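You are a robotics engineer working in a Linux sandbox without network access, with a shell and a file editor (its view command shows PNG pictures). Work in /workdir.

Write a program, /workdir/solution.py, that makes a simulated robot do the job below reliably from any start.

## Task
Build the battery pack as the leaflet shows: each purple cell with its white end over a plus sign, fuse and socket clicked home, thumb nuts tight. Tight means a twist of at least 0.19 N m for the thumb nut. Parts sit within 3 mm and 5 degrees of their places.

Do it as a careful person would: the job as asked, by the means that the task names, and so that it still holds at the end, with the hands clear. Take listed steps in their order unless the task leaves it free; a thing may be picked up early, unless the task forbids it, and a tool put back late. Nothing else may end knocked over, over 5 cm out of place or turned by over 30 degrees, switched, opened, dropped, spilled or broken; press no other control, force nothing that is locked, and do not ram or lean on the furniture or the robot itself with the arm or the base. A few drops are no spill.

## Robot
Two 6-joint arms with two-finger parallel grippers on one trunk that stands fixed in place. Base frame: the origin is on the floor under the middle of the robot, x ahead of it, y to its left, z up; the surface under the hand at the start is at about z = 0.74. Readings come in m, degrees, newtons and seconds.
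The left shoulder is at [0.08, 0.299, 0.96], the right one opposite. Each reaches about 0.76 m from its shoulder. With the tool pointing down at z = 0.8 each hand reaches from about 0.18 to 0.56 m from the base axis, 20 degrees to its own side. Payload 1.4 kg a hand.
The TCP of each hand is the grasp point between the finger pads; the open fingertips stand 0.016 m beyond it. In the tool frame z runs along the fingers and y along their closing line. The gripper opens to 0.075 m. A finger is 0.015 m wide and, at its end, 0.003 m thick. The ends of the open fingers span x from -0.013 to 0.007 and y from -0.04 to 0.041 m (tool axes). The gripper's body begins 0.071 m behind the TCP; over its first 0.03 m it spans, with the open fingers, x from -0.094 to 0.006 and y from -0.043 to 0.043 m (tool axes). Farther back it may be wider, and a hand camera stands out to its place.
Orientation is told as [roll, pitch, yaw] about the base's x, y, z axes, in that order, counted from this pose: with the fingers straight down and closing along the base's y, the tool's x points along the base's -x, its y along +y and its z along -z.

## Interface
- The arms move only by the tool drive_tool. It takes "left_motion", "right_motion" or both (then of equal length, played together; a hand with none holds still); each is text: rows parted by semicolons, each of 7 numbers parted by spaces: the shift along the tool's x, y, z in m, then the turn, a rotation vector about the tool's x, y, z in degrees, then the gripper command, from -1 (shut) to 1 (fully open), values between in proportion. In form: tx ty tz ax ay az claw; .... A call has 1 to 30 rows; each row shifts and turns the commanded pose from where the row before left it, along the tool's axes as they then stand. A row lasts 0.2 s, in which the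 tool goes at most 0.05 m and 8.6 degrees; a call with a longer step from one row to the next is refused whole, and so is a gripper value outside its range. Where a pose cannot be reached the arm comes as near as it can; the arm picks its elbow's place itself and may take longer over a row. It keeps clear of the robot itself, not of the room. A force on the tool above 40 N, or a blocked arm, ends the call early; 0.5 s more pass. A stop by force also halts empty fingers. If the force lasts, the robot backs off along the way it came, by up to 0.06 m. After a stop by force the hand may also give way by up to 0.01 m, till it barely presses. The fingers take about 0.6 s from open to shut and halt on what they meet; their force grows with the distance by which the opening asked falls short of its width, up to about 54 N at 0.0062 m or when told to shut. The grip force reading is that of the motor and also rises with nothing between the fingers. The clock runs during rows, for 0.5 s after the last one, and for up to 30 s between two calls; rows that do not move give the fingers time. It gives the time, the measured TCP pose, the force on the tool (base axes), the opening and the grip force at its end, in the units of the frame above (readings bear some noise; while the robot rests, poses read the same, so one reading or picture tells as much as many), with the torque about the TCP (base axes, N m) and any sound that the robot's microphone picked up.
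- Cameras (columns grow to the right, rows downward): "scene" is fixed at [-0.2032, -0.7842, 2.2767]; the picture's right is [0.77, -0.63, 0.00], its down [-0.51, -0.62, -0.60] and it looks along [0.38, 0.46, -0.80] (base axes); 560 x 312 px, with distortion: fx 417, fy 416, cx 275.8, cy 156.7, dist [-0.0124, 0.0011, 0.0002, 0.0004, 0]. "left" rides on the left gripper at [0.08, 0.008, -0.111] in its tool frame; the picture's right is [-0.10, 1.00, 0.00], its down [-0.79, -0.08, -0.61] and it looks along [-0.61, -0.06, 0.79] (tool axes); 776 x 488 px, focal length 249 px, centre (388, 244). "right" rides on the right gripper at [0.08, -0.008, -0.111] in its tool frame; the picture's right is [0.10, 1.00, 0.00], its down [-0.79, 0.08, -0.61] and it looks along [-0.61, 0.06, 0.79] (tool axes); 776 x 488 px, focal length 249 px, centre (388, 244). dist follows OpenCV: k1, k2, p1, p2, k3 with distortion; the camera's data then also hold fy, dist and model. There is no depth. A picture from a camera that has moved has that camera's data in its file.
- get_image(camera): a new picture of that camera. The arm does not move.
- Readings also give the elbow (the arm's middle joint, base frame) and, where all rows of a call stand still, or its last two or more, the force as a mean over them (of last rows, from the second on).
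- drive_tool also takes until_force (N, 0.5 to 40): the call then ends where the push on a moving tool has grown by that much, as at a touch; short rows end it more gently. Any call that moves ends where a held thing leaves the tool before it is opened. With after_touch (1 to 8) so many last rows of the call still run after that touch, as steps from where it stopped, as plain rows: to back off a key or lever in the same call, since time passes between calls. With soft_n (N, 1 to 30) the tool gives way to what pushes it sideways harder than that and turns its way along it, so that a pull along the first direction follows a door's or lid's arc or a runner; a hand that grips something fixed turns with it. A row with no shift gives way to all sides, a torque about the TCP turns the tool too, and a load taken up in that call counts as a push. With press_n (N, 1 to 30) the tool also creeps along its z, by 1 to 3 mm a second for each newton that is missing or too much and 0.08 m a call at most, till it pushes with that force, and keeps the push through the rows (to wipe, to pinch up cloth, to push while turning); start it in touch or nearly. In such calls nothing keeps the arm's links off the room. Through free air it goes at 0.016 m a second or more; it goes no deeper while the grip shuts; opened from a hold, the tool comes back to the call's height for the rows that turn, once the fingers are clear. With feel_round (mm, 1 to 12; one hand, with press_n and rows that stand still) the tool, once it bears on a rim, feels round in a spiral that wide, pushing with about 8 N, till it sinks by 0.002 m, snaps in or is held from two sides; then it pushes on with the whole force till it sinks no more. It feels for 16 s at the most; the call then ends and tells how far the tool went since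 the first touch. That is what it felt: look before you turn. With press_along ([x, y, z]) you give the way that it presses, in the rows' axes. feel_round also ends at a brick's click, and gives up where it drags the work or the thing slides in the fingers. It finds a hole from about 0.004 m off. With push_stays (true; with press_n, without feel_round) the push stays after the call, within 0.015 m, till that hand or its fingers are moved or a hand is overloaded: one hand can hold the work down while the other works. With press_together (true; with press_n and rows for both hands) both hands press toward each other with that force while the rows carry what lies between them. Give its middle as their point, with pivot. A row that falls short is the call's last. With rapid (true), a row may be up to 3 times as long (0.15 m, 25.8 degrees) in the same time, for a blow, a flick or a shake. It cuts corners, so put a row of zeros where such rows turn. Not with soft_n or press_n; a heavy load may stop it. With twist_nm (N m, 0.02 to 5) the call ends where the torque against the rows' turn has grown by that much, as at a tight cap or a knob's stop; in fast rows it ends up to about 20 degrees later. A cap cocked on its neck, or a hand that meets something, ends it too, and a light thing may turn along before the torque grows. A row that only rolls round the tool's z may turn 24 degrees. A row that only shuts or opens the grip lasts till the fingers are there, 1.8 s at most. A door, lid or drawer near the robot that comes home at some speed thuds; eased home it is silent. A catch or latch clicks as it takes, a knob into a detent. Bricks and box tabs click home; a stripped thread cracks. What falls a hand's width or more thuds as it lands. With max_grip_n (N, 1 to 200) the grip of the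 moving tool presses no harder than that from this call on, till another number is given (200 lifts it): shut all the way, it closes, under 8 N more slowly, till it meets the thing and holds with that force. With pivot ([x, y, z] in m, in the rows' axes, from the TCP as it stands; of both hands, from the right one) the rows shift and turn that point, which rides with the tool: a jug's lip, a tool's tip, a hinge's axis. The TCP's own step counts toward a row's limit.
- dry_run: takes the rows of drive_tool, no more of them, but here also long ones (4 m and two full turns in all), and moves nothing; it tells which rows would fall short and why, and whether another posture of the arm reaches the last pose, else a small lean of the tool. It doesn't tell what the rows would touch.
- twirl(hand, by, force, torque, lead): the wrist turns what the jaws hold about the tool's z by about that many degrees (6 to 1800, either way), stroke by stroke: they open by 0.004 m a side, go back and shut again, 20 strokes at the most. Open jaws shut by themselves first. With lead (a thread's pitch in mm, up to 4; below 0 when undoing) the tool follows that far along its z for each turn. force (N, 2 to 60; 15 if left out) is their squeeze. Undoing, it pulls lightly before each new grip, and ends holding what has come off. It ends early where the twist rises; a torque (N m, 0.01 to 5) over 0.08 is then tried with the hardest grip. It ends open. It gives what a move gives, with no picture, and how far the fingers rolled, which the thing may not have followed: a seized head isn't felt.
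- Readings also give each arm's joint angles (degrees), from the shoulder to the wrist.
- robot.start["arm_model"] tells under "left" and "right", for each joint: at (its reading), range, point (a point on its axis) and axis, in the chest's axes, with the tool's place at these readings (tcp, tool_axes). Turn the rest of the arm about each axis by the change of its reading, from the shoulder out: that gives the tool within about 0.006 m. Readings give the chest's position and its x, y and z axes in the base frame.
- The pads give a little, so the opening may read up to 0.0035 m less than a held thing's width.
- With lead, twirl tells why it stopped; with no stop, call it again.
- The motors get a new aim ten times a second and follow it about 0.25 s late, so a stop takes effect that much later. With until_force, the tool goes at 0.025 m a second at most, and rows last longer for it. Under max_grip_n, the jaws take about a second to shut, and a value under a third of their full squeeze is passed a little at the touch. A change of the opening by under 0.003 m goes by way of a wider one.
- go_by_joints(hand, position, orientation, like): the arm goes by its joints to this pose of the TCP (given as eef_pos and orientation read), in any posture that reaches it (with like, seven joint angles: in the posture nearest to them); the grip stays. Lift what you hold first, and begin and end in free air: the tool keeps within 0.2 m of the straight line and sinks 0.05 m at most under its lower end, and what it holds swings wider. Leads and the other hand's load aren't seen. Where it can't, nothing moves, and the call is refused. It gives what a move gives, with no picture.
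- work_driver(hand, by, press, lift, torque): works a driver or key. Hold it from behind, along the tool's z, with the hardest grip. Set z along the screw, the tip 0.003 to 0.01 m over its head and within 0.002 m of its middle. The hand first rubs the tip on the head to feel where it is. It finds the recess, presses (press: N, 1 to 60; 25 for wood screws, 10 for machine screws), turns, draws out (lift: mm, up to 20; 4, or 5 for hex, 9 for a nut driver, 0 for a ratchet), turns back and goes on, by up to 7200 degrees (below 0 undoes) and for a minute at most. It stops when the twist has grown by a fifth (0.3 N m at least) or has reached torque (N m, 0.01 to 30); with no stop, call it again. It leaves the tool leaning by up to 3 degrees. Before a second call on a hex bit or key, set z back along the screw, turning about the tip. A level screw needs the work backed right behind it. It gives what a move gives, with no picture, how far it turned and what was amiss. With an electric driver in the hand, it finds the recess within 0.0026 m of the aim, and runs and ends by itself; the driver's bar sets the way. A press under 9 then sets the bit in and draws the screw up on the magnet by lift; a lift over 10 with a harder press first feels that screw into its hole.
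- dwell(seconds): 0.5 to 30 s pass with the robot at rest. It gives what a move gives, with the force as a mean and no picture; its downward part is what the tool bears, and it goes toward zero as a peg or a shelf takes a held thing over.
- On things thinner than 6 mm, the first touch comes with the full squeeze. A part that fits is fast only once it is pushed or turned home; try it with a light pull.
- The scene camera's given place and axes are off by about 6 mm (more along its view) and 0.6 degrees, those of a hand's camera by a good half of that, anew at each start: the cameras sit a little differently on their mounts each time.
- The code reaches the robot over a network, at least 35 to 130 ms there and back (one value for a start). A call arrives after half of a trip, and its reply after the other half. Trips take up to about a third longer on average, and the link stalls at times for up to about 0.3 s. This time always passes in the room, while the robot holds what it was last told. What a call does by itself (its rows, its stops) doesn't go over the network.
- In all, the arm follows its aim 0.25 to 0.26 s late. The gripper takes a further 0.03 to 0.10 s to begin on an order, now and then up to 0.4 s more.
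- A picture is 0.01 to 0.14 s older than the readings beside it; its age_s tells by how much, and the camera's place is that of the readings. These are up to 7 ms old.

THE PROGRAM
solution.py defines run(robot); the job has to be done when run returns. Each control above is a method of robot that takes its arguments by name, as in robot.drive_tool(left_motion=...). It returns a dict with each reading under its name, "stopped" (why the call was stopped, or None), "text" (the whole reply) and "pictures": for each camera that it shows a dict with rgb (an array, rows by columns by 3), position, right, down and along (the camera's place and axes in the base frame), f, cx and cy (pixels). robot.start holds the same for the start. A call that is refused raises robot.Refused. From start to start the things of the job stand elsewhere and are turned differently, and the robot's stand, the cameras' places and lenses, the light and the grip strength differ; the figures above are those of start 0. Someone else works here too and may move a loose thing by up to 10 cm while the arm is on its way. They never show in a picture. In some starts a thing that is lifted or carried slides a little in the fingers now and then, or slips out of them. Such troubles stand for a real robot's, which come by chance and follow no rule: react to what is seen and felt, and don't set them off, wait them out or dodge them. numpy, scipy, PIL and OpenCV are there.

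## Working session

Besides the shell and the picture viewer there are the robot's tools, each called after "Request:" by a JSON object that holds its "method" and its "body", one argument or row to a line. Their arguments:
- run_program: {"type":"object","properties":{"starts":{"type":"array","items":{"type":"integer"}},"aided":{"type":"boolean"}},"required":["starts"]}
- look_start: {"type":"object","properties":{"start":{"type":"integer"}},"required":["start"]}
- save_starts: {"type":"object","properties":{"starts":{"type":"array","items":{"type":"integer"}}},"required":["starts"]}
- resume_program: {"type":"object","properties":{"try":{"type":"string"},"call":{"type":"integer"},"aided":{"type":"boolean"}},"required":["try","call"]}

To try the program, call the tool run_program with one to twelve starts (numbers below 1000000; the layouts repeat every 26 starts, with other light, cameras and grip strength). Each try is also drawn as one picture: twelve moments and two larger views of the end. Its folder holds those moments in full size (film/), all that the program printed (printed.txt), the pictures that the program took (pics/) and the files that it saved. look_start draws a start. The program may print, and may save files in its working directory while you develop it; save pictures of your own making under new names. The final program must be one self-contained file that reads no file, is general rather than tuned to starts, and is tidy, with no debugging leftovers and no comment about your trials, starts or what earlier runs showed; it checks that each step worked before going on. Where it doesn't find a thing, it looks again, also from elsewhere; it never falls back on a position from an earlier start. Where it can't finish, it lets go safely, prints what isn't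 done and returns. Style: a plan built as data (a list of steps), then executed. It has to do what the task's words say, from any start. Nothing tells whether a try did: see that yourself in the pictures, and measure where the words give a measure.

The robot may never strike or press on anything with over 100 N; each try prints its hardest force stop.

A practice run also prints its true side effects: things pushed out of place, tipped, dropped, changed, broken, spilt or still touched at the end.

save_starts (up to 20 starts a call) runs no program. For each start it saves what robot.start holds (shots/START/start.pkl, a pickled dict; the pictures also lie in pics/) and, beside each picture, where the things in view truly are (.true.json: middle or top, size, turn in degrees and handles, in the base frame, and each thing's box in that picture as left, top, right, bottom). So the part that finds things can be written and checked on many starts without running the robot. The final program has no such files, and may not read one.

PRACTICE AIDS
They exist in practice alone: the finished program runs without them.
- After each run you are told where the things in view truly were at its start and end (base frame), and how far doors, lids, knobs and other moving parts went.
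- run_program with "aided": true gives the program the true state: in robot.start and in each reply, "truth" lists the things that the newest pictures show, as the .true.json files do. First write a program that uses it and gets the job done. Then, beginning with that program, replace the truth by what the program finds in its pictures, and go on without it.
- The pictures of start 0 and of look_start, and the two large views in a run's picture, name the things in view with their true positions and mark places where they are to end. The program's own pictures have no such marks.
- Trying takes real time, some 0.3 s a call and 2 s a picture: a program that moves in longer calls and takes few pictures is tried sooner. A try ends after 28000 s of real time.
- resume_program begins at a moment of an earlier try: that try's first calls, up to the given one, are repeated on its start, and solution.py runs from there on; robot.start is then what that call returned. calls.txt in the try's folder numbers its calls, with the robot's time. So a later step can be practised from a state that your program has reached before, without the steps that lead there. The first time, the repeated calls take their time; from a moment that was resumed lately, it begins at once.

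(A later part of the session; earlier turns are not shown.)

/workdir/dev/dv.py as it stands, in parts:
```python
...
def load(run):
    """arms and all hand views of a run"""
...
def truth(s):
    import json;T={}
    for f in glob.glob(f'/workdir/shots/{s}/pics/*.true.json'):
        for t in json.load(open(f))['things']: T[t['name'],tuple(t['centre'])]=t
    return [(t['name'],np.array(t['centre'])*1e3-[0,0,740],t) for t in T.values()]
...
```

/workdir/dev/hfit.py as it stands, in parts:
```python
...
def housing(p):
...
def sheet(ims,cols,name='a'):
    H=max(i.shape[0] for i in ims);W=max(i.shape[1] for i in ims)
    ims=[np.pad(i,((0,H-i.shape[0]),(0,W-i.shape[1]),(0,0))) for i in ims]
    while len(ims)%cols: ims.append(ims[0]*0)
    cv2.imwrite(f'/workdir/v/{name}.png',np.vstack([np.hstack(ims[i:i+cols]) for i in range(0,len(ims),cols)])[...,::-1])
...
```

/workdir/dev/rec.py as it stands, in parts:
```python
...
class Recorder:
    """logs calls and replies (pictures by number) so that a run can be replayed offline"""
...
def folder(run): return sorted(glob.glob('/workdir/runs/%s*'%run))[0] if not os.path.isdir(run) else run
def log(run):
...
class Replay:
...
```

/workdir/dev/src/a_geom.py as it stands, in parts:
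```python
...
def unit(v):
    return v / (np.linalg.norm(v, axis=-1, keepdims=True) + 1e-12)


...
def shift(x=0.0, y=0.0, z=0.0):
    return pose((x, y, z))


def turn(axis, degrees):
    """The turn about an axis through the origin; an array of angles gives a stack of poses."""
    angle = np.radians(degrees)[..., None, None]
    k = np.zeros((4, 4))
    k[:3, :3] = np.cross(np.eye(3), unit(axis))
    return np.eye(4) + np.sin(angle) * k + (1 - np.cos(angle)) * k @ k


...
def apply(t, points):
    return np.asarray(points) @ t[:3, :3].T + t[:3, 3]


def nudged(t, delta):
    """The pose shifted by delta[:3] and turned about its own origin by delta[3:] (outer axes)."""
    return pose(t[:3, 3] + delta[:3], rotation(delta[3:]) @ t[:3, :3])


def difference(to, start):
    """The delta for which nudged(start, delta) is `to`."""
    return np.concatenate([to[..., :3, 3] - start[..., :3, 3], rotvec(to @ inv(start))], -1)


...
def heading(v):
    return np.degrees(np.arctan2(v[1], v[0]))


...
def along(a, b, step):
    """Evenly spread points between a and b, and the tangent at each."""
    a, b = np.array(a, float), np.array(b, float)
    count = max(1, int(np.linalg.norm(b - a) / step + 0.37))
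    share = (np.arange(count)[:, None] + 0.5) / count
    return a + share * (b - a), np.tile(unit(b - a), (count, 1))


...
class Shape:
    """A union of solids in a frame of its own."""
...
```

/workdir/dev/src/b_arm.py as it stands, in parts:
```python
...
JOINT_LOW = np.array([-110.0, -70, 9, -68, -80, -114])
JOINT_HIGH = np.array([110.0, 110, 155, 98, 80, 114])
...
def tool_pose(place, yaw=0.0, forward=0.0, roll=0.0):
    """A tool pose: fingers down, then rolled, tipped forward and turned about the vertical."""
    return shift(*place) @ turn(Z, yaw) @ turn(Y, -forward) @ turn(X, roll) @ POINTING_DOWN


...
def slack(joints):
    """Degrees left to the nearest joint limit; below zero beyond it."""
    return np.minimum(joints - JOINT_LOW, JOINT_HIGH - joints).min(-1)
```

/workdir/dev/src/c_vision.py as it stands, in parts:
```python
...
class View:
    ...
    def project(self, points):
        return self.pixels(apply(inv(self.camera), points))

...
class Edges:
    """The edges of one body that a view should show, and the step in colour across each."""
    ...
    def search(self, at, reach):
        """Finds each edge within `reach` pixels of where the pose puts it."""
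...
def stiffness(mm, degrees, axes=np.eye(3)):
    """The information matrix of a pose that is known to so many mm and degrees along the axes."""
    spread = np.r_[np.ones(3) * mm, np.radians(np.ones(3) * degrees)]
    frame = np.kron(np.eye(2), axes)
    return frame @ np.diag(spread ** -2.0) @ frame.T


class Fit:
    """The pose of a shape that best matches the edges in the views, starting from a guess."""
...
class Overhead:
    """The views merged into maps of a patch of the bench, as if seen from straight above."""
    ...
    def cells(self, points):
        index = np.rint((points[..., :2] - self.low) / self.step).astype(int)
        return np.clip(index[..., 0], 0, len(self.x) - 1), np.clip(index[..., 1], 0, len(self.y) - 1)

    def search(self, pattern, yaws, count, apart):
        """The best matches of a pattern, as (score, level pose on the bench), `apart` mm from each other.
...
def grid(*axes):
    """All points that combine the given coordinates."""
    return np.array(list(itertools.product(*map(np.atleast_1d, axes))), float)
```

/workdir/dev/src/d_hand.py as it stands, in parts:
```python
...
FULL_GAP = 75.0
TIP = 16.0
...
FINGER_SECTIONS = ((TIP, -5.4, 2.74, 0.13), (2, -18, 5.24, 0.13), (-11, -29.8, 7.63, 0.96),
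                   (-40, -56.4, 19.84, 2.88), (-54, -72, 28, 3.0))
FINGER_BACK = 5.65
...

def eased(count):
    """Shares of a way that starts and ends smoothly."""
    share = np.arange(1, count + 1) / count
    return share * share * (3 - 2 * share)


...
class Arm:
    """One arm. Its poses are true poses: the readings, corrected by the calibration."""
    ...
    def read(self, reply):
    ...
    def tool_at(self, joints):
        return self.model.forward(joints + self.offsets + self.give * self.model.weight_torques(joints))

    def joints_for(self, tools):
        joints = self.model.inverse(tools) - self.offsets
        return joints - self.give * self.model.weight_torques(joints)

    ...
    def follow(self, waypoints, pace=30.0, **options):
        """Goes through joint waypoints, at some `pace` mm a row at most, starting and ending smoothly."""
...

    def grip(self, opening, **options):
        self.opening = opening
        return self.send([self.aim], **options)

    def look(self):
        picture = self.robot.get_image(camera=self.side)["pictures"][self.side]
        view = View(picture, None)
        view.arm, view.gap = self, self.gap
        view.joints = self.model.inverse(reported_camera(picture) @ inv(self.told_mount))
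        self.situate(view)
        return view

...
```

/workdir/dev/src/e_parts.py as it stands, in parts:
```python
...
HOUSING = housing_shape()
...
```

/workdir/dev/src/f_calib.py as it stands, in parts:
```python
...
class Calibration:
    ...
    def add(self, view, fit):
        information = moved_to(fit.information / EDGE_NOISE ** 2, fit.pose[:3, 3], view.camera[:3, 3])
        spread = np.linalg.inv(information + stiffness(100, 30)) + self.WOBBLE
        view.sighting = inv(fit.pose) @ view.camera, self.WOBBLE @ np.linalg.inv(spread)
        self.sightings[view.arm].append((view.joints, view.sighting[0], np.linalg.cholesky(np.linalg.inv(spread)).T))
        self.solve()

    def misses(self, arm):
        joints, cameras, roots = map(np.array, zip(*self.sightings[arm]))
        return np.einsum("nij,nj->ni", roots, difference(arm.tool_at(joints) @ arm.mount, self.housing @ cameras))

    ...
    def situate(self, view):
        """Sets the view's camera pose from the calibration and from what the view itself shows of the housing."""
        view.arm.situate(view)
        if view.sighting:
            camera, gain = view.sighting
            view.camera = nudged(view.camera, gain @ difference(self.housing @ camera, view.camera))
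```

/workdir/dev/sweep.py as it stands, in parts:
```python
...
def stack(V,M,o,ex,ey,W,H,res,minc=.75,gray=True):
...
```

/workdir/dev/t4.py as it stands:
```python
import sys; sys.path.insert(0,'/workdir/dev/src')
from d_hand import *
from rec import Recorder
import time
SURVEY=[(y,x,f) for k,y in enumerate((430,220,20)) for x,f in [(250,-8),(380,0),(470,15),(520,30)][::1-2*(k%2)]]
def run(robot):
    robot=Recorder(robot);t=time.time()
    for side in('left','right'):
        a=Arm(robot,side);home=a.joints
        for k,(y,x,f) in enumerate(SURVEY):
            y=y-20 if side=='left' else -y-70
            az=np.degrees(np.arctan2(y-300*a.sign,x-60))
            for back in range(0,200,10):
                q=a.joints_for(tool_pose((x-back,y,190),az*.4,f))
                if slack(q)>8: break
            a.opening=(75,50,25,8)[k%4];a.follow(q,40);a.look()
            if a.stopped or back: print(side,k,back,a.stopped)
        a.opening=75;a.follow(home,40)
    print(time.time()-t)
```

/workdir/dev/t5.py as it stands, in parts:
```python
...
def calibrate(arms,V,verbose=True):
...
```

View /workdir/v/a.png

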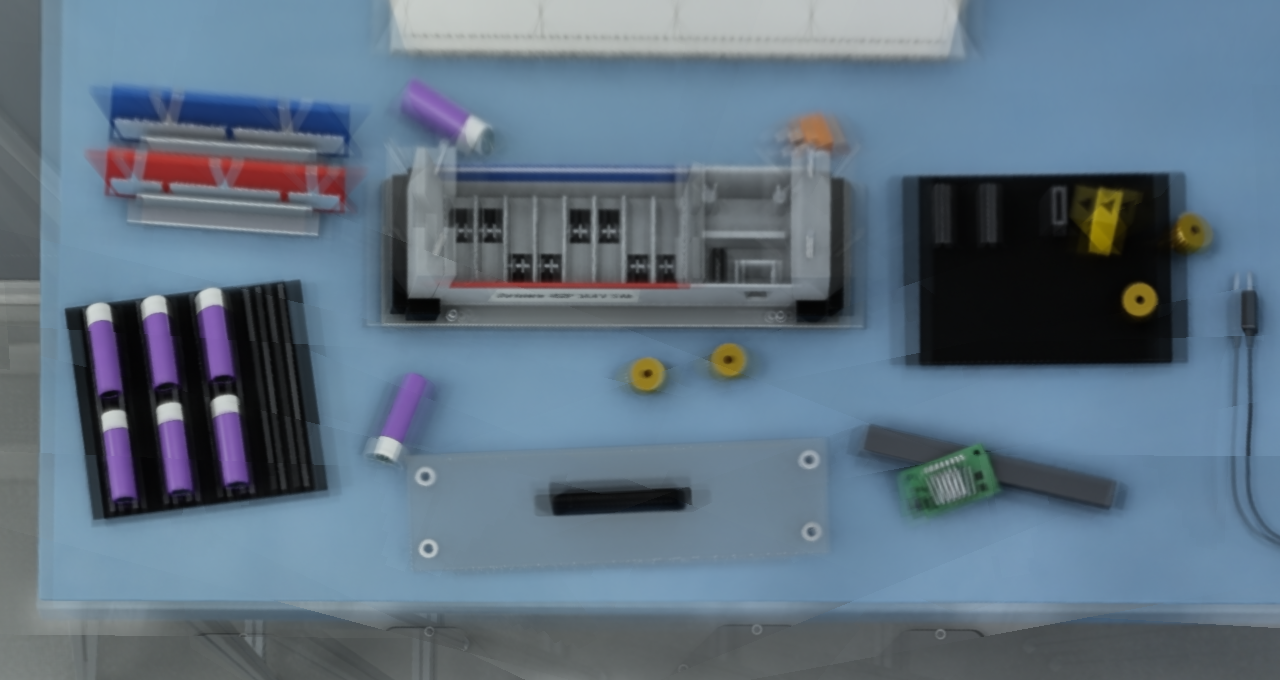

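```bash
cd /workdir/dev; python - <<'E'
import re
p='src/d_hand.py';s=open(p).read()
s=s.replace('''def eased(count):
    """Shares of a way that starts and ends smoothly."""
    share = np.arange(1, count + 1) / count
    return share * share * (3 - 2 * share)
''','''@functools.lru_cache(maxsize=64)
def hand_points(gap):
    """Points on the hand and its camera, and as a fourth column the room that each of them needs."""
    points = [grid(np.linspace(-95, 8, 6), np.linspace(-43, 43, 5), (-58, -100)),
              grid((-78, -35, 7), (-gap / 2 - 29, gap / 2 + 29), (-54, -72)),
              grid((70, 95), (-20, 0, 20), (-104, -132)), grid((20, 45), (-15, 15), -116),
              grid((-75, -43, -11), (-31, 0, 31), (-140, -190))]
    for side in (1, -1):
        rings = [[(x, side * (gap / 2 + y), z) for x, y in (
            (front, inner), (FINGER_BACK, inner), (FINGER_BACK, outer), (front / 2, 0.8 * outer), (front, inner + 1.5))]
            for z, front, outer, inner in FINGER_SECTIONS]
        points += [rings[0], along(*rings[0][:2], 2.5)[0], along(rings[0][2], rings[0][4], 2.5)[0]]
        for step, lower, upper in zip((2.5, 4, 8, 12), rings, rings[1:]):
            points += [along(a, b, step)[0] for a, b in zip(lower, upper)]
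    points = np.vstack(points)
    return np.c_[points, 0.06 * np.hypot(points[:, 0], points[:, 2] - TIP)]
''')
s=s.replace('''    def grip(self, opening''','''    def glide(self, target, pace=8.0, **options):
        """Goes straight to a tool pose; what the way has sideways is done first."""
        start = self.tool_at(self.aim - self.lag)
        way = difference(target, start)
        sinking = way[2] < -2 * np.hypot(*way[:2])
        shares = np.linspace(0.1, 1, 10)[:, None] * np.ones(6)
        if sinking:
            shares[:, [0, 1, 3, 4, 5]] = np.minimum(2 * shares[:, :1], 1)
        joints = self.joints_for(np.array([nudged(start, share * way) for share in shares]))
        return self.follow(np.clip(joints, JOINT_LOW, JOINT_HIGH), pace, **options)

    def learn_lag(self, trust):
        """After a free descent: notes how far the joints stay behind their aim."""
        self.lag = self.lag + trust * (self.aim - self.joints - self.lag)

    def grip(self, opening''')
open(p,'w').write(s)
E
cat > src/g_scene.py <<'E'
from f_calib import *  # dev

# ---------------------------------------------------------------- the scene and ways through it

STAND_X = 130.0


class Trouble(Exception):
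    """A step went wrong."""


class Scene:
    """What stands on the bench: things of known shape, and a map of the heights of all else."""

    def __init__(self):
        self.things, self.tall = [], None

    def clearance(self, frames, points, skip=(), enough=15.0):
        """For each frame: the room that points riding on it have, beyond what they need."""
        frames = np.reshape(frames, (-1, 4, 4))
        world = (points[:, :3] @ frames[:, :3, :3].transpose(0, 2, 1) + frames[:, None, :3, 3]).astype(np.float32)
        room = np.minimum(world[..., 2], np.maximum(world[..., 0] - STAND_X, world[..., 2] - 250))
        if self.tall:
            overhead, heights = self.tall
            room = np.minimum(room, world[..., 2] - heights[overhead.cells(world)])
        room = np.minimum((room - points[:, 3]).min(1), enough)
        frame, point = np.nonzero((world[..., 2] < 75 + enough) & (room > -3)[:, None])
        world = world[frame, point]
        for thing in self.things:
            if thing not in skip:
                low, high = thing.bounds()
                near = np.flatnonzero(((world > low - enough - 8) & (world < high + enough + 8)).all(1))
                for batch in np.array_split(near, len(near) // 4000 + 1) if len(near) else ():
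                    distance = thing.shape.distance(apply(inv(thing.pose), world[batch]))
                    np.minimum.at(room, frame[batch], distance - points[point[batch], 3])
        return room

    def raised(self, arm, joints, height):
        """Joints with the tool at least at that height; it is drawn in where the arm is too short."""
        tool = arm.tool_at(joints)
        rise = max(height - tool[2, 3], 0)
        inward = unit((arm.model.foot - tool[:3, 3]) * [1, 1, 0])
        options = arm.joints_for(np.array([shift(*rise * (Z + k * inward)) @ tool for k in (0, 0.15, 0.3, 0.6)]))
        return np.clip(options[np.argmax(np.minimum(slack(options), 1))], JOINT_LOW, JOINT_HIGH)

    def way(self, arm, goal, points, skip=(), last_drop=0.0):
        """The lowest joint waypoints to the goal that keep the points clear of everything."""
        start = arm.aim - arm.lag
        above = self.raised(arm, goal, arm.tool_at(goal)[2, 3] + last_drop)
        best = None
        for height in (0, 50, 70, 90, 115, 145, 180, 220):
            corners = [self.raised(arm, start, height), self.raised(arm, above, height)]
            count = int(np.abs(corners[1] - corners[0]).max() / 1.5) + 2
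            room = self.clearance(arm.tool_at(np.linspace(*corners, count)), points, skip).min()
            if best is None or room > best[0]:
                best = room, corners
            if room >= 12:
                break
        room, corners = best
        if room < 0:
            raise Trouble("there is no free way for the %s arm" % arm.side)
        rising = [self.raised(arm, start, z) for z in np.arange(arm.tool_at(start)[2, 3], height, 25)[1:]]
        sinking = [self.raised(arm, goal, z) for z in np.arange(arm.tool_at(goal)[2, 3], height, 25)[1:]]
        return np.array(rising + corners + sinking[::-1] + [goal])

    def viewpoints(self, arm, target, spots):
        """Free joint poses in which the target lies at one of the spots of the tool's frame."""
        bearing = heading(target - arm.model.foot)
        turns = np.array([tool_pose(target, bearing + yaw, forward)
                          for yaw in range(-100, 101, 20) for forward in (-15, 0, 15, 30, 42, 54)])
        tools = np.concatenate([turns @ shift(*-np.array(spot, float)) for spot in spots])
        joints = arm.joints_for(tools)
        good = np.flatnonzero(slack(joints) > 5)
        good = good[self.clearance(tools[good], hand_points(FULL_GAP)) >= 14]
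        return joints[good], tools[good] @ arm.mount
E
cat > t6.py <<'E'
import sys; sys.path.insert(0,'/workdir/dev/src')
from g_scene import *
from rec import Recorder
from t4 import SURVEY
from t5 import calibrate
from dv import truth
import time,os,pickle
class T:
    def __init__(s,shape,pose): s.shape,s.pose=shape,pose
    def bounds(s):
        p=apply(s.pose,s.shape.points);return p.min(0),p.max(0)
def go(sc,a,q):
    w=sc.way(a,q,hand_points(75.));a.follow(w,40)
    if a.stopped: print('STOP',a.stopped)
def run(robot):
    start=int(os.getcwd().split('start')[-1]);robot=Recorder(robot);t=time.time();V=[];arms={s:Arm(robot,s) for s in('left','right')};park={}
    for side,a in arms.items():
        park[a]=a.joints_for(tool_pose((230,470*a.sign,230),40*a.sign))
        for k,(y,x,f) in enumerate(SURVEY):
            y=y-20 if side=='left' else -y-70
            az=np.degrees(np.arctan2(y-300*a.sign,x-60))
            q=a.joints_for(tool_pose((x,y,190),az*.4,f))
            a.opening=(75,50,25,8)[k%4];a.follow(q,40);V.append(a.look());V[-1].n=robot.n
        a.opening=75;a.follow(park[a],40)
    cal=calibrate(arms,V,False);H=cal.housing
    sc=Scene();sc.things=[T(HOUSING,H),T(Shape([box((135,200),(-900,900),(0,300),(0,0,0),50)]),shift(H[0,3]))]
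    TR=truth(start%26)
    for n,c,d in TR: sc.things.append(T(Shape([box(*[(-500*x,500*x) for x in d['size'][:2]],(0,d['foot_top_z'][1]*1e3-738),(0,0,0),20)] if d['tilt']<5 else [box((-35,35),(-35,35),(0,d['foot_top_z'][1]*1e3-738),(0,0,0),20)]),shift(*c[:2])@turn(Z,d['yaw'])))
    o=Overhead([],(100,-800),(900,600),5);hm=np.zeros((len(o.x),len(o.y)));hm[o.x>H[0,3]+130]=300;hm[:,o.y<H[1,3]-520]=100;sc.tall=o,hm
    for a in arms.values():
        Q=np.vstack([sc.viewpoints(a,apply(H,(0,y,15)),[(40,0,70),(45,0,130),(50,0,200)])[0] for y in(-90,0,90)])
        done=[v.joints for v in V if v.arm is a];ch=[]
        for k in range(10):
            d=np.min([np.linalg.norm((Q-q)*[2,1.5,1,1,1,.7],axis=1) for q in done+ch],0);ch.append(Q[d.argmax()])
        while ch:
            q=ch.pop(np.argmin([np.abs(q-a.joints).sum() for q in ch]));go(sc,a,q);v=a.look();v.n=robot.n;V.append(v)
            f=Fit([v],HOUSING,cal.housing,stiffness(6,2),reaches=(9,6,3,1.5));print('(%.2f %d)'%(f.share,f.count),end='')
            if f.share>.55 and f.support>120: cal.add(v,f)
        go(sc,a,park[a])
    print('\nH',cal.housing[:3,3],heading(cal.housing[:3,0]).round(2),round(time.time()-t,1))
    for a in arms.values(): print(a.side,len(cal.sightings[a]),a.offsets,a.give,np.sqrt((cal.misses(a)**2).mean()).round(2))
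    if start not in (4,5): return
    H=cal.housing;tg=[(n,c) for n,c,d in TR if n in('fuse','output socket','thumb nut','control board')]
    for n,c,d in TR:
        u=turn(Z,d['yaw'])[:3,0]
        if n=='pack lid': tg+=[(n,c+130*u),(n,c),(n,c-130*u)]
        if n=='hold-down bar': tg+=[(n,c+60*u),(n,c-60*u)]
    tg+=[('plates',np.mean([c for n,c,d in TR if n=='contact plate'],0)),('tray',np.mean([c for n,c,d in TR if n=='battery cell' and c[2]>11],0)),('hous',apply(H,(0,-90,20))),('hous',apply(H,(0,120,20))),('mat',apply(H,(10,-280,10)))]
    tags={}
    for a in arms.values():
        for n,c in sorted(tg,key=lambda t:-t[1][1]*a.sign):
            if (c[1]>0)!=(a.sign>0): continue
            Q,C=sc.viewpoints(a,c,[(65,0,-10),(60,0,15),(50,0,40),(40,0,70)]);ch=[]
            if not len(Q): print('none',n);continue
            D=C[:,:3,3]-c;dist=np.linalg.norm(D,axis=1);D=unit(D)
            for k in range(5):
                s=-dist/200+(np.min([np.linalg.norm(D-D[j],axis=1) for j in ch],0) if ch else 0);ch.append(s.argmax())
            for j in sorted(ch,key=lambda j:Q[j,5]):
                go(sc,a,Q[j]);a.look();tags[robot.n]=n,c
        go(sc,a,park[a])
    pickle.dump(tags,open('tags.pkl','wb'));print(time.time()-t)
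E
echo "import sys; sys.path.insert(0,'/workdir/dev')
from t6 import run" > ../solution.py
python - <<'E'
import sys; sys.path.insert(0,'/workdir/dev')
from dv import *
for s in (4,5):
    print(s)
    for n,c,d in truth(s): print(n,c,d['yaw'],d['tilt'],end=' | ')
import os;os.makedirs('/tmp/start4',exist_ok=True);os.chdir('/tmp/start4')
import t6,rec
R=Replay('014_start4')
try: t6.run(R)
except rec.End: print('end')
E
```

```text
4
battery cell [475. 242.  13.] -90.0 0 | battery cell [475. 200.  13.] -90.0 0 | battery cell [475. 158.  13.] -90.0 0 | battery cell [666. -81.   9.] 45.0 0 | battery cell [377. 247.  16.] -122.0 0 | battery cell [395. 200.  13.] -90.0 0 | battery cell [395. 158.  13.] -90.0 0 | battery cell [395. 116.  13.] -90.0 0 | contact plate [651. 167.  21.] -61.0 0 | contact plate [690. 189.  21.] -61.0 0 | control board [ 357. -491.   10.] -81.0 0 | hold-down bar [ 412. -454.    7.] -88.0 0 | pack lid [ 419. -144.   19.] -72.0 0 | fuse [ 601. -603.    4.] 116.0 90 | output socket [ 583. -462.   22.] -49.0 0 | thumb nut [ 663. -534.    7.] -66.0 0 | 5
battery cell [321. 379.  13.] -82.0 0 | battery cell [326. 338.  13.] -82.0 0 | battery cell [332. 296.  13.] -82.0 0 | battery cell [335.  96.   9.] -163.0 0 | battery cell [238. 393.  13.] -19.0 9 | battery cell [247. 326.  13.] -82.0 0 | battery cell [253. 285.  13.] -82.0 0 | battery cell [259. 243.  13.] -82.0 0 | contact plate [488. 329.  21.] -95.0 0 | contact plate [532. 325.  21.] -95.0 0 | control board [ 176. -157.   10.] 80.0 0 | hold-down bar [ 252. -315.    7.] -98.0 0 | pack lid [258.  17.  19.] -90.0 0 | fuse [ 438. -271.   10.] -15.0 90 | output socket [ 456. -392.   22.] -22.0 0 | thumb nut [ 396. -184.    8.] 125.0 4 | 
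H [ 566.8  -120.35   -3.38] 1.83 8.2
left 8 [ 2.    1.07 -0.77  3.71  0.97  1.36] [0.   0.03 0.04 1.09 0.87 0.  ] [ 0.1  -0.02  0.03 -0.   -0.05 -0.01] 1.22
right 12 [ 1.65  0.78 -1.52  0.19  0.65 -3.35] [0.   0.02 0.07 0.37 0.9  0.  ] [ 0.24  0.02  0.13  0.01 -0.14  0.01] 1.32
end
```

Request:
{"method": "run_program", "body": {
  "starts": [4,5,0,2]
}}

```text
start 4: the program ran to its end; ended at 429 s after 241 calls; force stops 0; side effects: none; picture: runs/015_start4/film.png
truly, at the start (base frame, m): battery cell middle [0.475, 0.242, 0.753], turned -90.0 degrees; battery cell middle [0.475, 0.2, 0.753], turned -90.0 degrees; battery cell middle [0.475, 0.158, 0.753], turned -90.0 degrees; battery cell middle [0.666, -0.081, 0.749], turned 45.0 degrees; battery cell middle [0.377, 0.247, 0.756], turned -122.0 degrees; battery cell middle [0.395, 0.2, 0.753], turned -90.0 degrees; battery cell middle [0.395, 0.158, 0.753], turned -90.0 degrees; battery cell middle [0.395, 0.116, 0.753], turned -90.0 degrees; contact plate middle [0.651, 0.167, 0.761], turned -61.0 degrees; contact plate middle [0.69, 0.189, 0.761], turned -61.0 degrees; control board middle [0.357, -0.491, 0.75], turned -81.0 degrees; hold-down bar middle [0.412, -0.454, 0.747], turned -88.0 degrees; pack lid middle [0.419, -0.144, 0.759], turned -72.0 degrees; fuse middle [0.601, -0.603, 0.744], turned 116.0 degrees; output socket middle [0.583, -0.462, 0.762], turned -49.0 degrees; thumb nut middle [0.663, -0.534, 0.747], turned -66.0 degrees
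truly, at the end (base frame, m): battery cell middle [0.475, 0.242, 0.753], turned -90.0 degrees; battery cell middle [0.475, 0.2, 0.753], turned -90.0 degrees; battery cell middle [0.475, 0.158, 0.753], turned -90.0 degrees; battery cell middle [0.666, -0.081, 0.749], turned 45.0 degrees; battery cell middle [0.377, 0.247, 0.756], turned -122.0 degrees; battery cell middle [0.395, 0.2, 0.753], turned -90.0 degrees; battery cell middle [0.395, 0.158, 0.753], turned -90.0 degrees; battery cell middle [0.395, 0.116, 0.753], turned -90.0 degrees; contact plate middle [0.651, 0.167, 0.761], turned -61.0 degrees; contact plate middle [0.69, 0.189, 0.761], turned -61.0 degrees; control board middle [0.357, -0.491, 0.75], turned -81.0 degrees; hold-down bar middle [0.412, -0.454, 0.747], turned -88.0 degrees; pack lid middle [0.419, -0.144, 0.759], turned -72.0 degrees; fuse middle [0.601, -0.603, 0.744], turned 116.0 degrees; output socket middle [0.583, -0.462, 0.762], turned -49.0 degrees; thumb nut middle [0.663, -0.534, 0.747], turned -66.0 degrees

H [ 566.71 -118.5    -5.75] 1.96 15.7
left 7 [ 2.24  0.53 -0.33  2.99  1.01  1.5 ] [0.   0.06 0.11 1.11 0.86 0.  ] [ 0.03 -0.01 -0.02 -0.   -0.01 -0.01] 1.21
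right 12 [ 1.86  0.91 -1.23 -0.27  0.65 -3.29] [0.   0.03 0.07 0.33 0.92 0.  ] [ 0.27  0.02  0.16  0.   -0.17  0.01] 1.2
(0.64 700)(0.53 700)(0.35 700)(0.59 700)(0.49 593)(0.54 700)(0.59 700)(0.50 700)(0.70 700)(0.64 700)(0.66 700)(0.62 700)(0.71 700)(0.68 700)(0.62 700)(0.66 700)(0.72 600)(0.79 700)(0.83 629)(0.66 700)
H [ 565.06 -120.28   -7.64] 1.82 121.7
left 12 [ 2.01  0.89 -0.19  2.78  0.98  1.41] [0.   0.05 0.11 1.01 1.09 0.  ] 1.28
right 22 [ 1.72  0.89 -0.64 -0.98  0.8  -3.22] [0.   0.01 0.12 0.53 1.08 0.  ] 1.44
304.35011434555054

start 5: the program ran to its end; ended at 455 s after 244 calls; force stops 1, the hardest at 40 N; side effects: none; picture: runs/015_start5/film.png
truly, at the start (base frame, m): battery cell middle [0.321, 0.379, 0.753], turned -82.0 degrees; battery cell middle [0.326, 0.338, 0.753], turned -82.0 degrees; battery cell middle [0.332, 0.296, 0.753], turned -82.0 degrees; battery cell middle [0.335, 0.096, 0.749], turned -163.0 degrees; battery cell middle [0.238, 0.393, 0.753], turned -19.0 degrees; battery cell middle [0.247, 0.326, 0.753], turned -82.0 degrees; battery cell middle [0.253, 0.285, 0.753], turned -82.0 degrees; battery cell middle [0.259, 0.243, 0.753], turned -82.0 degrees; contact plate middle [0.488, 0.329, 0.761], turned -95.0 degrees; contact plate middle [0.532, 0.325, 0.761], turned -95.0 degrees; control board middle [0.176, -0.157, 0.75], turned 80.0 degrees; hold-down bar middle [0.252, -0.315, 0.747], turned -98.0 degrees; pack lid middle [0.258, 0.017, 0.759], turned -90.0 degrees; fuse middle [0.438, -0.271, 0.75], turned -15.0 degrees; output socket middle [0.456, -0.392, 0.762], turned -22.0 degrees; thumb nut middle [0.396, -0.184, 0.748], turned 125.0 degrees
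truly, at the end (base frame, m): battery cell middle [0.321, 0.379, 0.753], turned -82.0 degrees; battery cell middle [0.326, 0.338, 0.753], turned -82.0 degrees; battery cell middle [0.332, 0.296, 0.753], turned -82.0 degrees; battery cell middle [0.238, 0.393, 0.753], turned -19.0 degrees; battery cell middle [0.247, 0.326, 0.753], turned -82.0 degrees; battery cell middle [0.253, 0.285, 0.753], turned -82.0 degrees; battery cell middle [0.259, 0.243, 0.753], turned -82.0 degrees; contact plate middle [0.532, 0.325, 0.761], turned -95.0 degrees; control board middle [0.176, -0.157, 0.75], turned 80.0 degrees; hold-down bar middle [0.252, -0.315, 0.747], turned -98.0 degrees; pack lid middle [0.258, 0.017, 0.759], turned -90.0 degrees; fuse middle [0.438, -0.271, 0.75], turned -15.0 degrees; output socket middle [0.456, -0.392, 0.762], turned -22.0 degrees; thumb nut middle [0.396, -0.184, 0.748], turned 125.0 degrees; thumb nut middle [0.373, -0.267, 0.753], turned 90.0 degrees; thumb nut middle [0.372, -0.374, 0.753], turned -111.0 degrees

H [410.9  20.7  -3.7] 0.59 14.2
left 9 [ 0.77  0.5  -0.25  1.77 -0.17  0.37] [ 0.    0.01  0.1   0.76  0.75 -0.  ] [ 0.01 -0.   -0.03 -0.   -0.   -0.  ] 1.06
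right 9 [ 0.69  0.97 -0.2   1.01  0.22 -5.3 ] [ 0.   -0.   -0.01  0.48  0.84  0.  ] [ 0.2  -0.01  0.15 -0.01 -0.12 -0.  ] 1.17
(0.62 695)(0.49 700)(0.69 700)(0.79 700)(0.69 700)(0.63 700)(0.70 700)(0.73 700)(0.64 700)(0.49 700)(0.60 700)(0.67 700)(0.62 574)(0.52 626)(0.67 700)(0.83 700)(0.59 700)(0.85 700)(0.78 662)(0.65 700)
H [409.53  19.53  -0.94] 0.49 124.2
left 17 [ 0.59  0.53 -0.59  2.42 -0.08  0.33] [ 0.    0.02  0.04  0.68  1.16 -0.  ] 1.28
right 18 [ 0.62  0.46  0.4   1.22  0.36 -5.22] [ 0.    0.02 -0.11  0.68  0.99  0.  ] 1.49
316.4023265838623

start 0: the program ran to its end; ended at 139 s after 92 calls; force stops 0; side effects: none; picture: runs/015_start0/film.png
truly, at the start (base frame, m): battery cell middle [0.485, 0.399, 0.753], turned -82.0 degrees; battery cell middle [0.491, 0.358, 0.753], turned -82.0 degrees; battery cell middle [0.497, 0.316, 0.753], turned -82.0 degrees; battery cell middle [0.67, 0.145, 0.749], turned 147.0 degrees; battery cell middle [0.406, 0.388, 0.753], turned -82.0 degrees; battery cell middle [0.412, 0.347, 0.753], turned -82.0 degrees; battery cell middle [0.418, 0.305, 0.753], turned -82.0 degrees; battery cell middle [0.437, 0.178, 0.749], turned -112.0 degrees; contact plate middle [0.606, 0.31, 0.761], turned -94.0 degrees; contact plate middle [0.65, 0.307, 0.761], turned -94.0 degrees; control board middle [0.387, -0.231, 0.761], turned -72.0 degrees; hold-down bar middle [0.402, -0.26, 0.747], turned -103.0 degrees; pack lid middle [0.372, 0.016, 0.759], turned -87.0 degrees; fuse middle [0.661, -0.125, 0.744], turned -67.0 degrees; output socket middle [0.579, -0.345, 0.762], turned 168.0 degrees; thumb nut middle [0.47, -0.004, 0.747], turned 88.0 degrees
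truly, at the end (base frame, m): battery cell middle [0.485, 0.399, 0.753], turned -82.0 degrees; battery cell middle [0.491, 0.358, 0.753], turned -82.0 degrees; battery cell middle [0.497, 0.316, 0.753], turned -82.0 degrees; battery cell middle [0.67, 0.145, 0.749], turned 147.0 degrees; battery cell middle [0.406, 0.388, 0.753], turned -82.0 degrees; battery cell middle [0.412, 0.347, 0.753], turned -82.0 degrees; battery cell middle [0.418, 0.305, 0.753], turned -82.0 degrees; battery cell middle [0.437, 0.178, 0.749], turned -112.0 degrees; contact plate middle [0.606, 0.31, 0.761], turned -94.0 degrees; contact plate middle [0.65, 0.307, 0.761], turned -94.0 degrees; control board middle [0.387, -0.231, 0.761], turned -72.0 degrees; hold-down bar middle [0.402, -0.26, 0.747], turned -103.0 degrees; pack lid middle [0.372, 0.016, 0.759], turned -87.0 degrees; fuse middle [0.661, -0.125, 0.744], turned -67.0 degrees; output socket middle [0.579, -0.345, 0.762], turned 168.0 degrees; thumb nut middle [0.47, -0.004, 0.747], turned 88.0 degrees

H [579.79  16.91  -7.19] -0.23 14.4
left 11 [-0.52  0.58 -1.08 -2.08 -1.51  2.11] [0.   0.08 0.03 0.43 0.86 0.  ] [ 0.2  -0.01  0.1  -0.   -0.12 -0.  ] 1.81
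right 10 [-0.75  1.16 -0.81 -2.3  -1.91 -4.44] [0.   0.01 0.06 0.48 0.8  0.  ] [ 0.27  0.02  0.15  0.01 -0.15  0.01] 1.0
(0.68 700)(0.77 700)(0.64 650)(0.71 542)(0.62 448)(0.75 700)(0.81 700)(0.61 700)(0.76 700)(0.74 700)(0.68 700)(0.53 663)(0.64 700)(0.65 700)(0.61 700)(0.65 700)(0.72 674)(0.60 700)(0.70 700)(0.70 700)
H [577.04  16.07  -6.35] -0.25 120.0
left 21 [-0.62  0.85 -0.86 -1.99 -1.53  2.08] [0.   0.03 0.   0.58 1.36 0.  ] 1.69
right 19 [-0.89  0.55 -0.27 -2.42 -1.91 -4.53] [0.   0.02 0.08 0.51 1.03 0.  ] 1.62

start 2: the program ran to its end; ended at 135 s after 92 calls; force stops 0; side effects: none; picture: runs/015_start2/film.png
truly, at the start (base frame, m): battery cell middle [0.479, 0.374, 0.753], turned -93.0 degrees; battery cell middle [0.478, 0.332, 0.753], turned -93.0 degrees; battery cell middle [0.476, 0.29, 0.753], turned -93.0 degrees; battery cell middle [0.467, 0.225, 0.754], turned 149.0 degrees; battery cell middle [0.381, 0.436, 0.749], turned -92.0 degrees; battery cell middle [0.398, 0.336, 0.753], turned -93.0 degrees; battery cell middle [0.396, 0.294, 0.753], turned -93.0 degrees; battery cell middle [0.336, 0.197, 0.749], turned -19.0 degrees; contact plate middle [0.63, 0.309, 0.761], turned -98.0 degrees; contact plate middle [0.673, 0.303, 0.761], turned -98.0 degrees; control board middle [0.567, -0.407, 0.753], turned 160.0 degrees; hold-down bar middle [0.369, -0.292, 0.747], turned -90.0 degrees; pack lid middle [0.428, 0.009, 0.759], turned 89.0 degrees; fuse middle [0.558, -0.286, 0.75], turned 74.0 degrees; output socket middle [0.558, -0.354, 0.762], turned 15.0 degrees; thumb nut middle [0.515, -0.199, 0.753], turned 86.0 degrees
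truly, at the end (base frame, m): battery cell middle [0.479, 0.374, 0.753], turned -93.0 degrees; battery cell middle [0.478, 0.332, 0.753], turned -93.0 degrees; battery cell middle [0.476, 0.29, 0.753], turned -93.0 degrees; battery cell middle [0.467, 0.225, 0.754], turned 149.0 degrees; battery cell middle [0.398, 0.336, 0.753], turned -93.0 degrees; battery cell middle [0.396, 0.294, 0.753], turned -93.0 degrees; contact plate middle [0.63, 0.309, 0.761], turned -98.0 degrees; contact plate middle [0.673, 0.303, 0.761], turned -98.0 degrees; control board middle [0.567, -0.407, 0.753], turned 160.0 degrees; hold-down bar middle [0.369, -0.292, 0.747], turned -90.0 degrees; pack lid middle [0.428, 0.009, 0.759], turned 89.0 degrees; fuse middle [0.558, -0.286, 0.75], turned 74.0 degrees; output socket middle [0.558, -0.354, 0.762], turned 15.0 degrees; thumb nut middle [0.515, -0.199, 0.753], turned 86.0 degrees; thumb nut middle [0.511, -0.251, 0.753], turned 86.0 degrees; thumb nut middle [0.507, -0.302, 0.753], turned 86.0 degrees

H [570.95  15.21  -8.14] -0.4 14.4
left 8 [-0.39  0.37 -0.96 -1.24 -0.61  2.55] [0.   0.06 0.18 0.5  0.86 0.  ] [ 0.1  -0.03  0.04 -0.01 -0.06 -0.01] 1.43
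right 9 [-0.71  1.17 -0.74 -0.21 -1.11 -3.12] [0.   0.01 0.11 0.75 0.83 0.  ] [ 0.05  0.07 -0.02  0.02 -0.02  0.02] 1.18
(0.47 700)(0.55 700)(0.46 667)(0.54 540)(0.46 460)(0.55 700)(0.61 700)(0.59 700)(0.46 700)(0.55 700)(0.50 700)(0.57 630)(0.44 700)(0.60 700)(0.44 700)(0.42 655)(0.52 700)(0.51 700)(0.53 700)(0.62 700)
H [569.66  14.31  -7.46] -0.47 114.6
left 12 [-0.42  0.91 -0.75 -0.98 -0.5   2.63] [0.   0.01 0.1  0.6  0.53 0.  ] 1.51
right 12 [-0.8   1.02 -0.8  -0.16 -1.07 -3.18] [0.   0.   0.16 0.57 1.14 0.  ] 1.42
```

```bash
cd /workdir/dev; grep -n STOP ../runs/015_start5/printed.txt | cut -c1-400; python - <<'E'
from dv import *
L=log('015_start5')
for n,(name,kw,r) in enumerate(L):
    if r.get('stopped'):
        print(n,r['stopped'],[k for k in kw]);s='left' if 'left_motion' in kw else 'right'
        for m in (n-3,n-2,n-1,n,n+1,n+2):
            r=L[m][2]
            if s+'_eef_pos' in r: print(m,L[m][0],r[s+'_eef_pos'],r[s+'_orientation'],r[s+'_wrist_force'],r[s+'_joint angles'])
        print(kw[s+'_motion'][:900])
E
```

```text
23 stopped in row 6 (left hand): the force on the tool passed its limit at 40 N (the readings are from after the stop); the commanded pose is now the measured one ['left_motion']
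21 drive_tool [0.4815, -0.0114, 0.942] [-2.5, -19.3, -13.4] [-1.6, 0.4, 0.3] [36.3, 62.4, 0.0, 17.8, 81.0, 95.1, 21.7]
23 drive_tool [0.4913, 0.005, 0.8955] [2.9, -16.3, -14.6] [-1.3, 0.7, -2.1] [35.4, 72.9, 0.0, 7.2, 85.7, 98.5, 20.2]
25 drive_tool [0.2275, 0.4697, 0.9745] [0.1, 0.2, 40.8] [1.5, 1.3, 0.5] [-44.6, 2.4, 0.0, 103.4, 74.4, 90.1, -3.8]
-0.002488 0.000206 0.000708 -0.000021 -0.611851 -0.023934 -0.786667; -0.007177 0.000756 0.002093 -0.009310 -1.834759 -0.083153 -0.786667; -0.010964 0.001711 0.003467 -0.046367 -3.055631 -0.176109 -0.786667; -0.013207 0.003331 0.004693 -0.129724 -4.271218 -0.324107 -0.786667; -0.007845 0.003023 0.003233 -0.139270 -3.044599 -0.285567 -0.786667; -0.004080 0.002067 0.001828 -0.102145 -1.823695 -0.192611 -0.786667; -0.001255 0.000730 0.000589 -0.037132 -0.607252 -0.067704 -0.786667
```

```bash
cd /workdir/dev; cat > cl.py <<'E'
from t5 import *
def full(run):
    """calibrated views of a modelling run (cached)"""
    arms,V=load(run);f=f'/tmp/cal_{run}.pkl'
    if os.path.exists(f):
        H,A,C=pickle.load(open(f,'rb'))
        for a,p in zip(arms.values(),A): a.offsets,a.give,a.mount=p
        for v,c in zip(V,C): v.arm.situate(v);v.camera,v.sighting=c
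    else:
        cal=calibrate(arms,V[:24],False)
        for v in V[24:]:
            cal.situate(v);f_=Fit([v],HOUSING,cal.housing,stiffness(4,1.2),reaches=(8,5,3,1.5))
            if f_.share>.48 and f_.support>150: cal.add(v,f_)
        for v in V: cal.situate(v)
        H=cal.housing;pickle.dump((H,[(a.offsets,a.give,a.mount) for a in arms.values()],[(v.camera,v.sighting) for v in V]),open(f,'wb'))
        print(H[:3,3],[(len(cal.sightings[a]),np.sqrt((cal.misses(a)**2).mean()).round(2)) for a in arms.values()])
    t=folder(run)+'/tags.pkl';tags=pickle.load(open(t,'rb')) if os.path.exists(t) else {}
    for v in V: v.tag=tags.get(v.n,(None,None))
    return arms,V,H
def crop(v,c,half,size=300,up=True):
    """rectified picture: a virtual camera aimed at c, half mm to each side, z up"""
    e=v.camera[:3,3];z=unit(c-e);x=unit(np.cross(z,Z));y=np.cross(z,x);d=np.linalg.norm(c-e)
    hx,hy=np.broadcast_to(half,2);g=(np.arange(size)+.5)/size*2-1;n=int(size*hy/hx);gy=(np.arange(n)+.5)/n*2-1
    P=c+hx*g[None,:,None]*x+hy*gy[:,None,None]*y;px=v.project(P).astype('f')
    im=cv2.remap(v.raw if hasattr(v,'raw') else v.rgb,px[...,0],px[...,1],cv2.INTER_CUBIC)
    def proj(Q):
        Q=Q-e;Q=Q*d/(Q@z)[...,None];return np.stack([(Q@x/hx+1)*size/2-.5,(Q@y/hy+1)*n/2-.5],-1)
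    return np.ascontiguousarray(im),proj
def overlay(v,c,half,shape,at,others=(),size=300,reach=1.5):
    im,proj=crop(v,c,half,size);e=Edges(v,shape,at,others,most=3000);e.search(at,reach)
    if len(e.points):
      for p,w,d in zip(proj(apply(at,e.points)),e.weight,e.misses(at)):
        cv2.circle(im,tuple((p*16).astype(int)),9,(0,255,0) if w>.3 and abs(d)<.6 else (255,0,0) if w>.3 else (255,0,255),-1,cv2.LINE_AA,4)
    return im
if __name__=='__main__':
    for r in sys.argv[1:]: full(r)
E
(python cl.py 015_start4 & python cl.py 015_start5; wait)
cat > q.py <<'E'
from cl import *
ims=[]
for r in('015_start5','015_start4'):
    arms,V,H=full(r)
    for v in [v for v in V if v.tag[0]=='hous'][:5:2]+[v for v in V if v.tag[0]=='hous'][5::2]:
        if v.tag[1][1]<H[1,3]: ims.append(crop(v,v.tag[1],(62,50),480)[0])
sheet(ims,3)
E
python q.py
```

```text
H [ 566.71 -118.5    -5.75] 1.96 28.7
left 7 [ 2.24  0.53 -0.33  2.99  1.01  1.5 ] [0.   0.06 0.11 1.11 0.86 0.  ] [ 0.03 -0.01 -0.02 -0.   -0.01 -0.01] 1.21
right 12 [ 1.86  0.91 -1.23 -0.27  0.65 -3.29] [0.   0.03 0.07 0.33 0.92 0.  ] [ 0.27  0.02  0.16  0.   -0.17  0.01] 1.2
[ 563.37 -121.18   -7.37] [(17, np.float64(1.73)), (51, np.float64(2.07))]

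H [410.9  20.7  -3.7] 0.59 25.5
left 9 [ 0.77  0.5  -0.25  1.77 -0.17  0.37] [ 0.    0.01  0.1   0.76  0.75 -0.  ] [ 0.01 -0.   -0.03 -0.   -0.   -0.  ] 1.06
right 9 [ 0.69  0.97 -0.2   1.01  0.22 -5.3 ] [ 0.   -0.   -0.01  0.48  0.84  0.  ] [ 0.2  -0.01  0.15 -0.01 -0.12 -0.  ] 1.17
[408.83  19.23  -1.16] [(37, np.float64(1.9)), (46, np.float64(1.63))]
```

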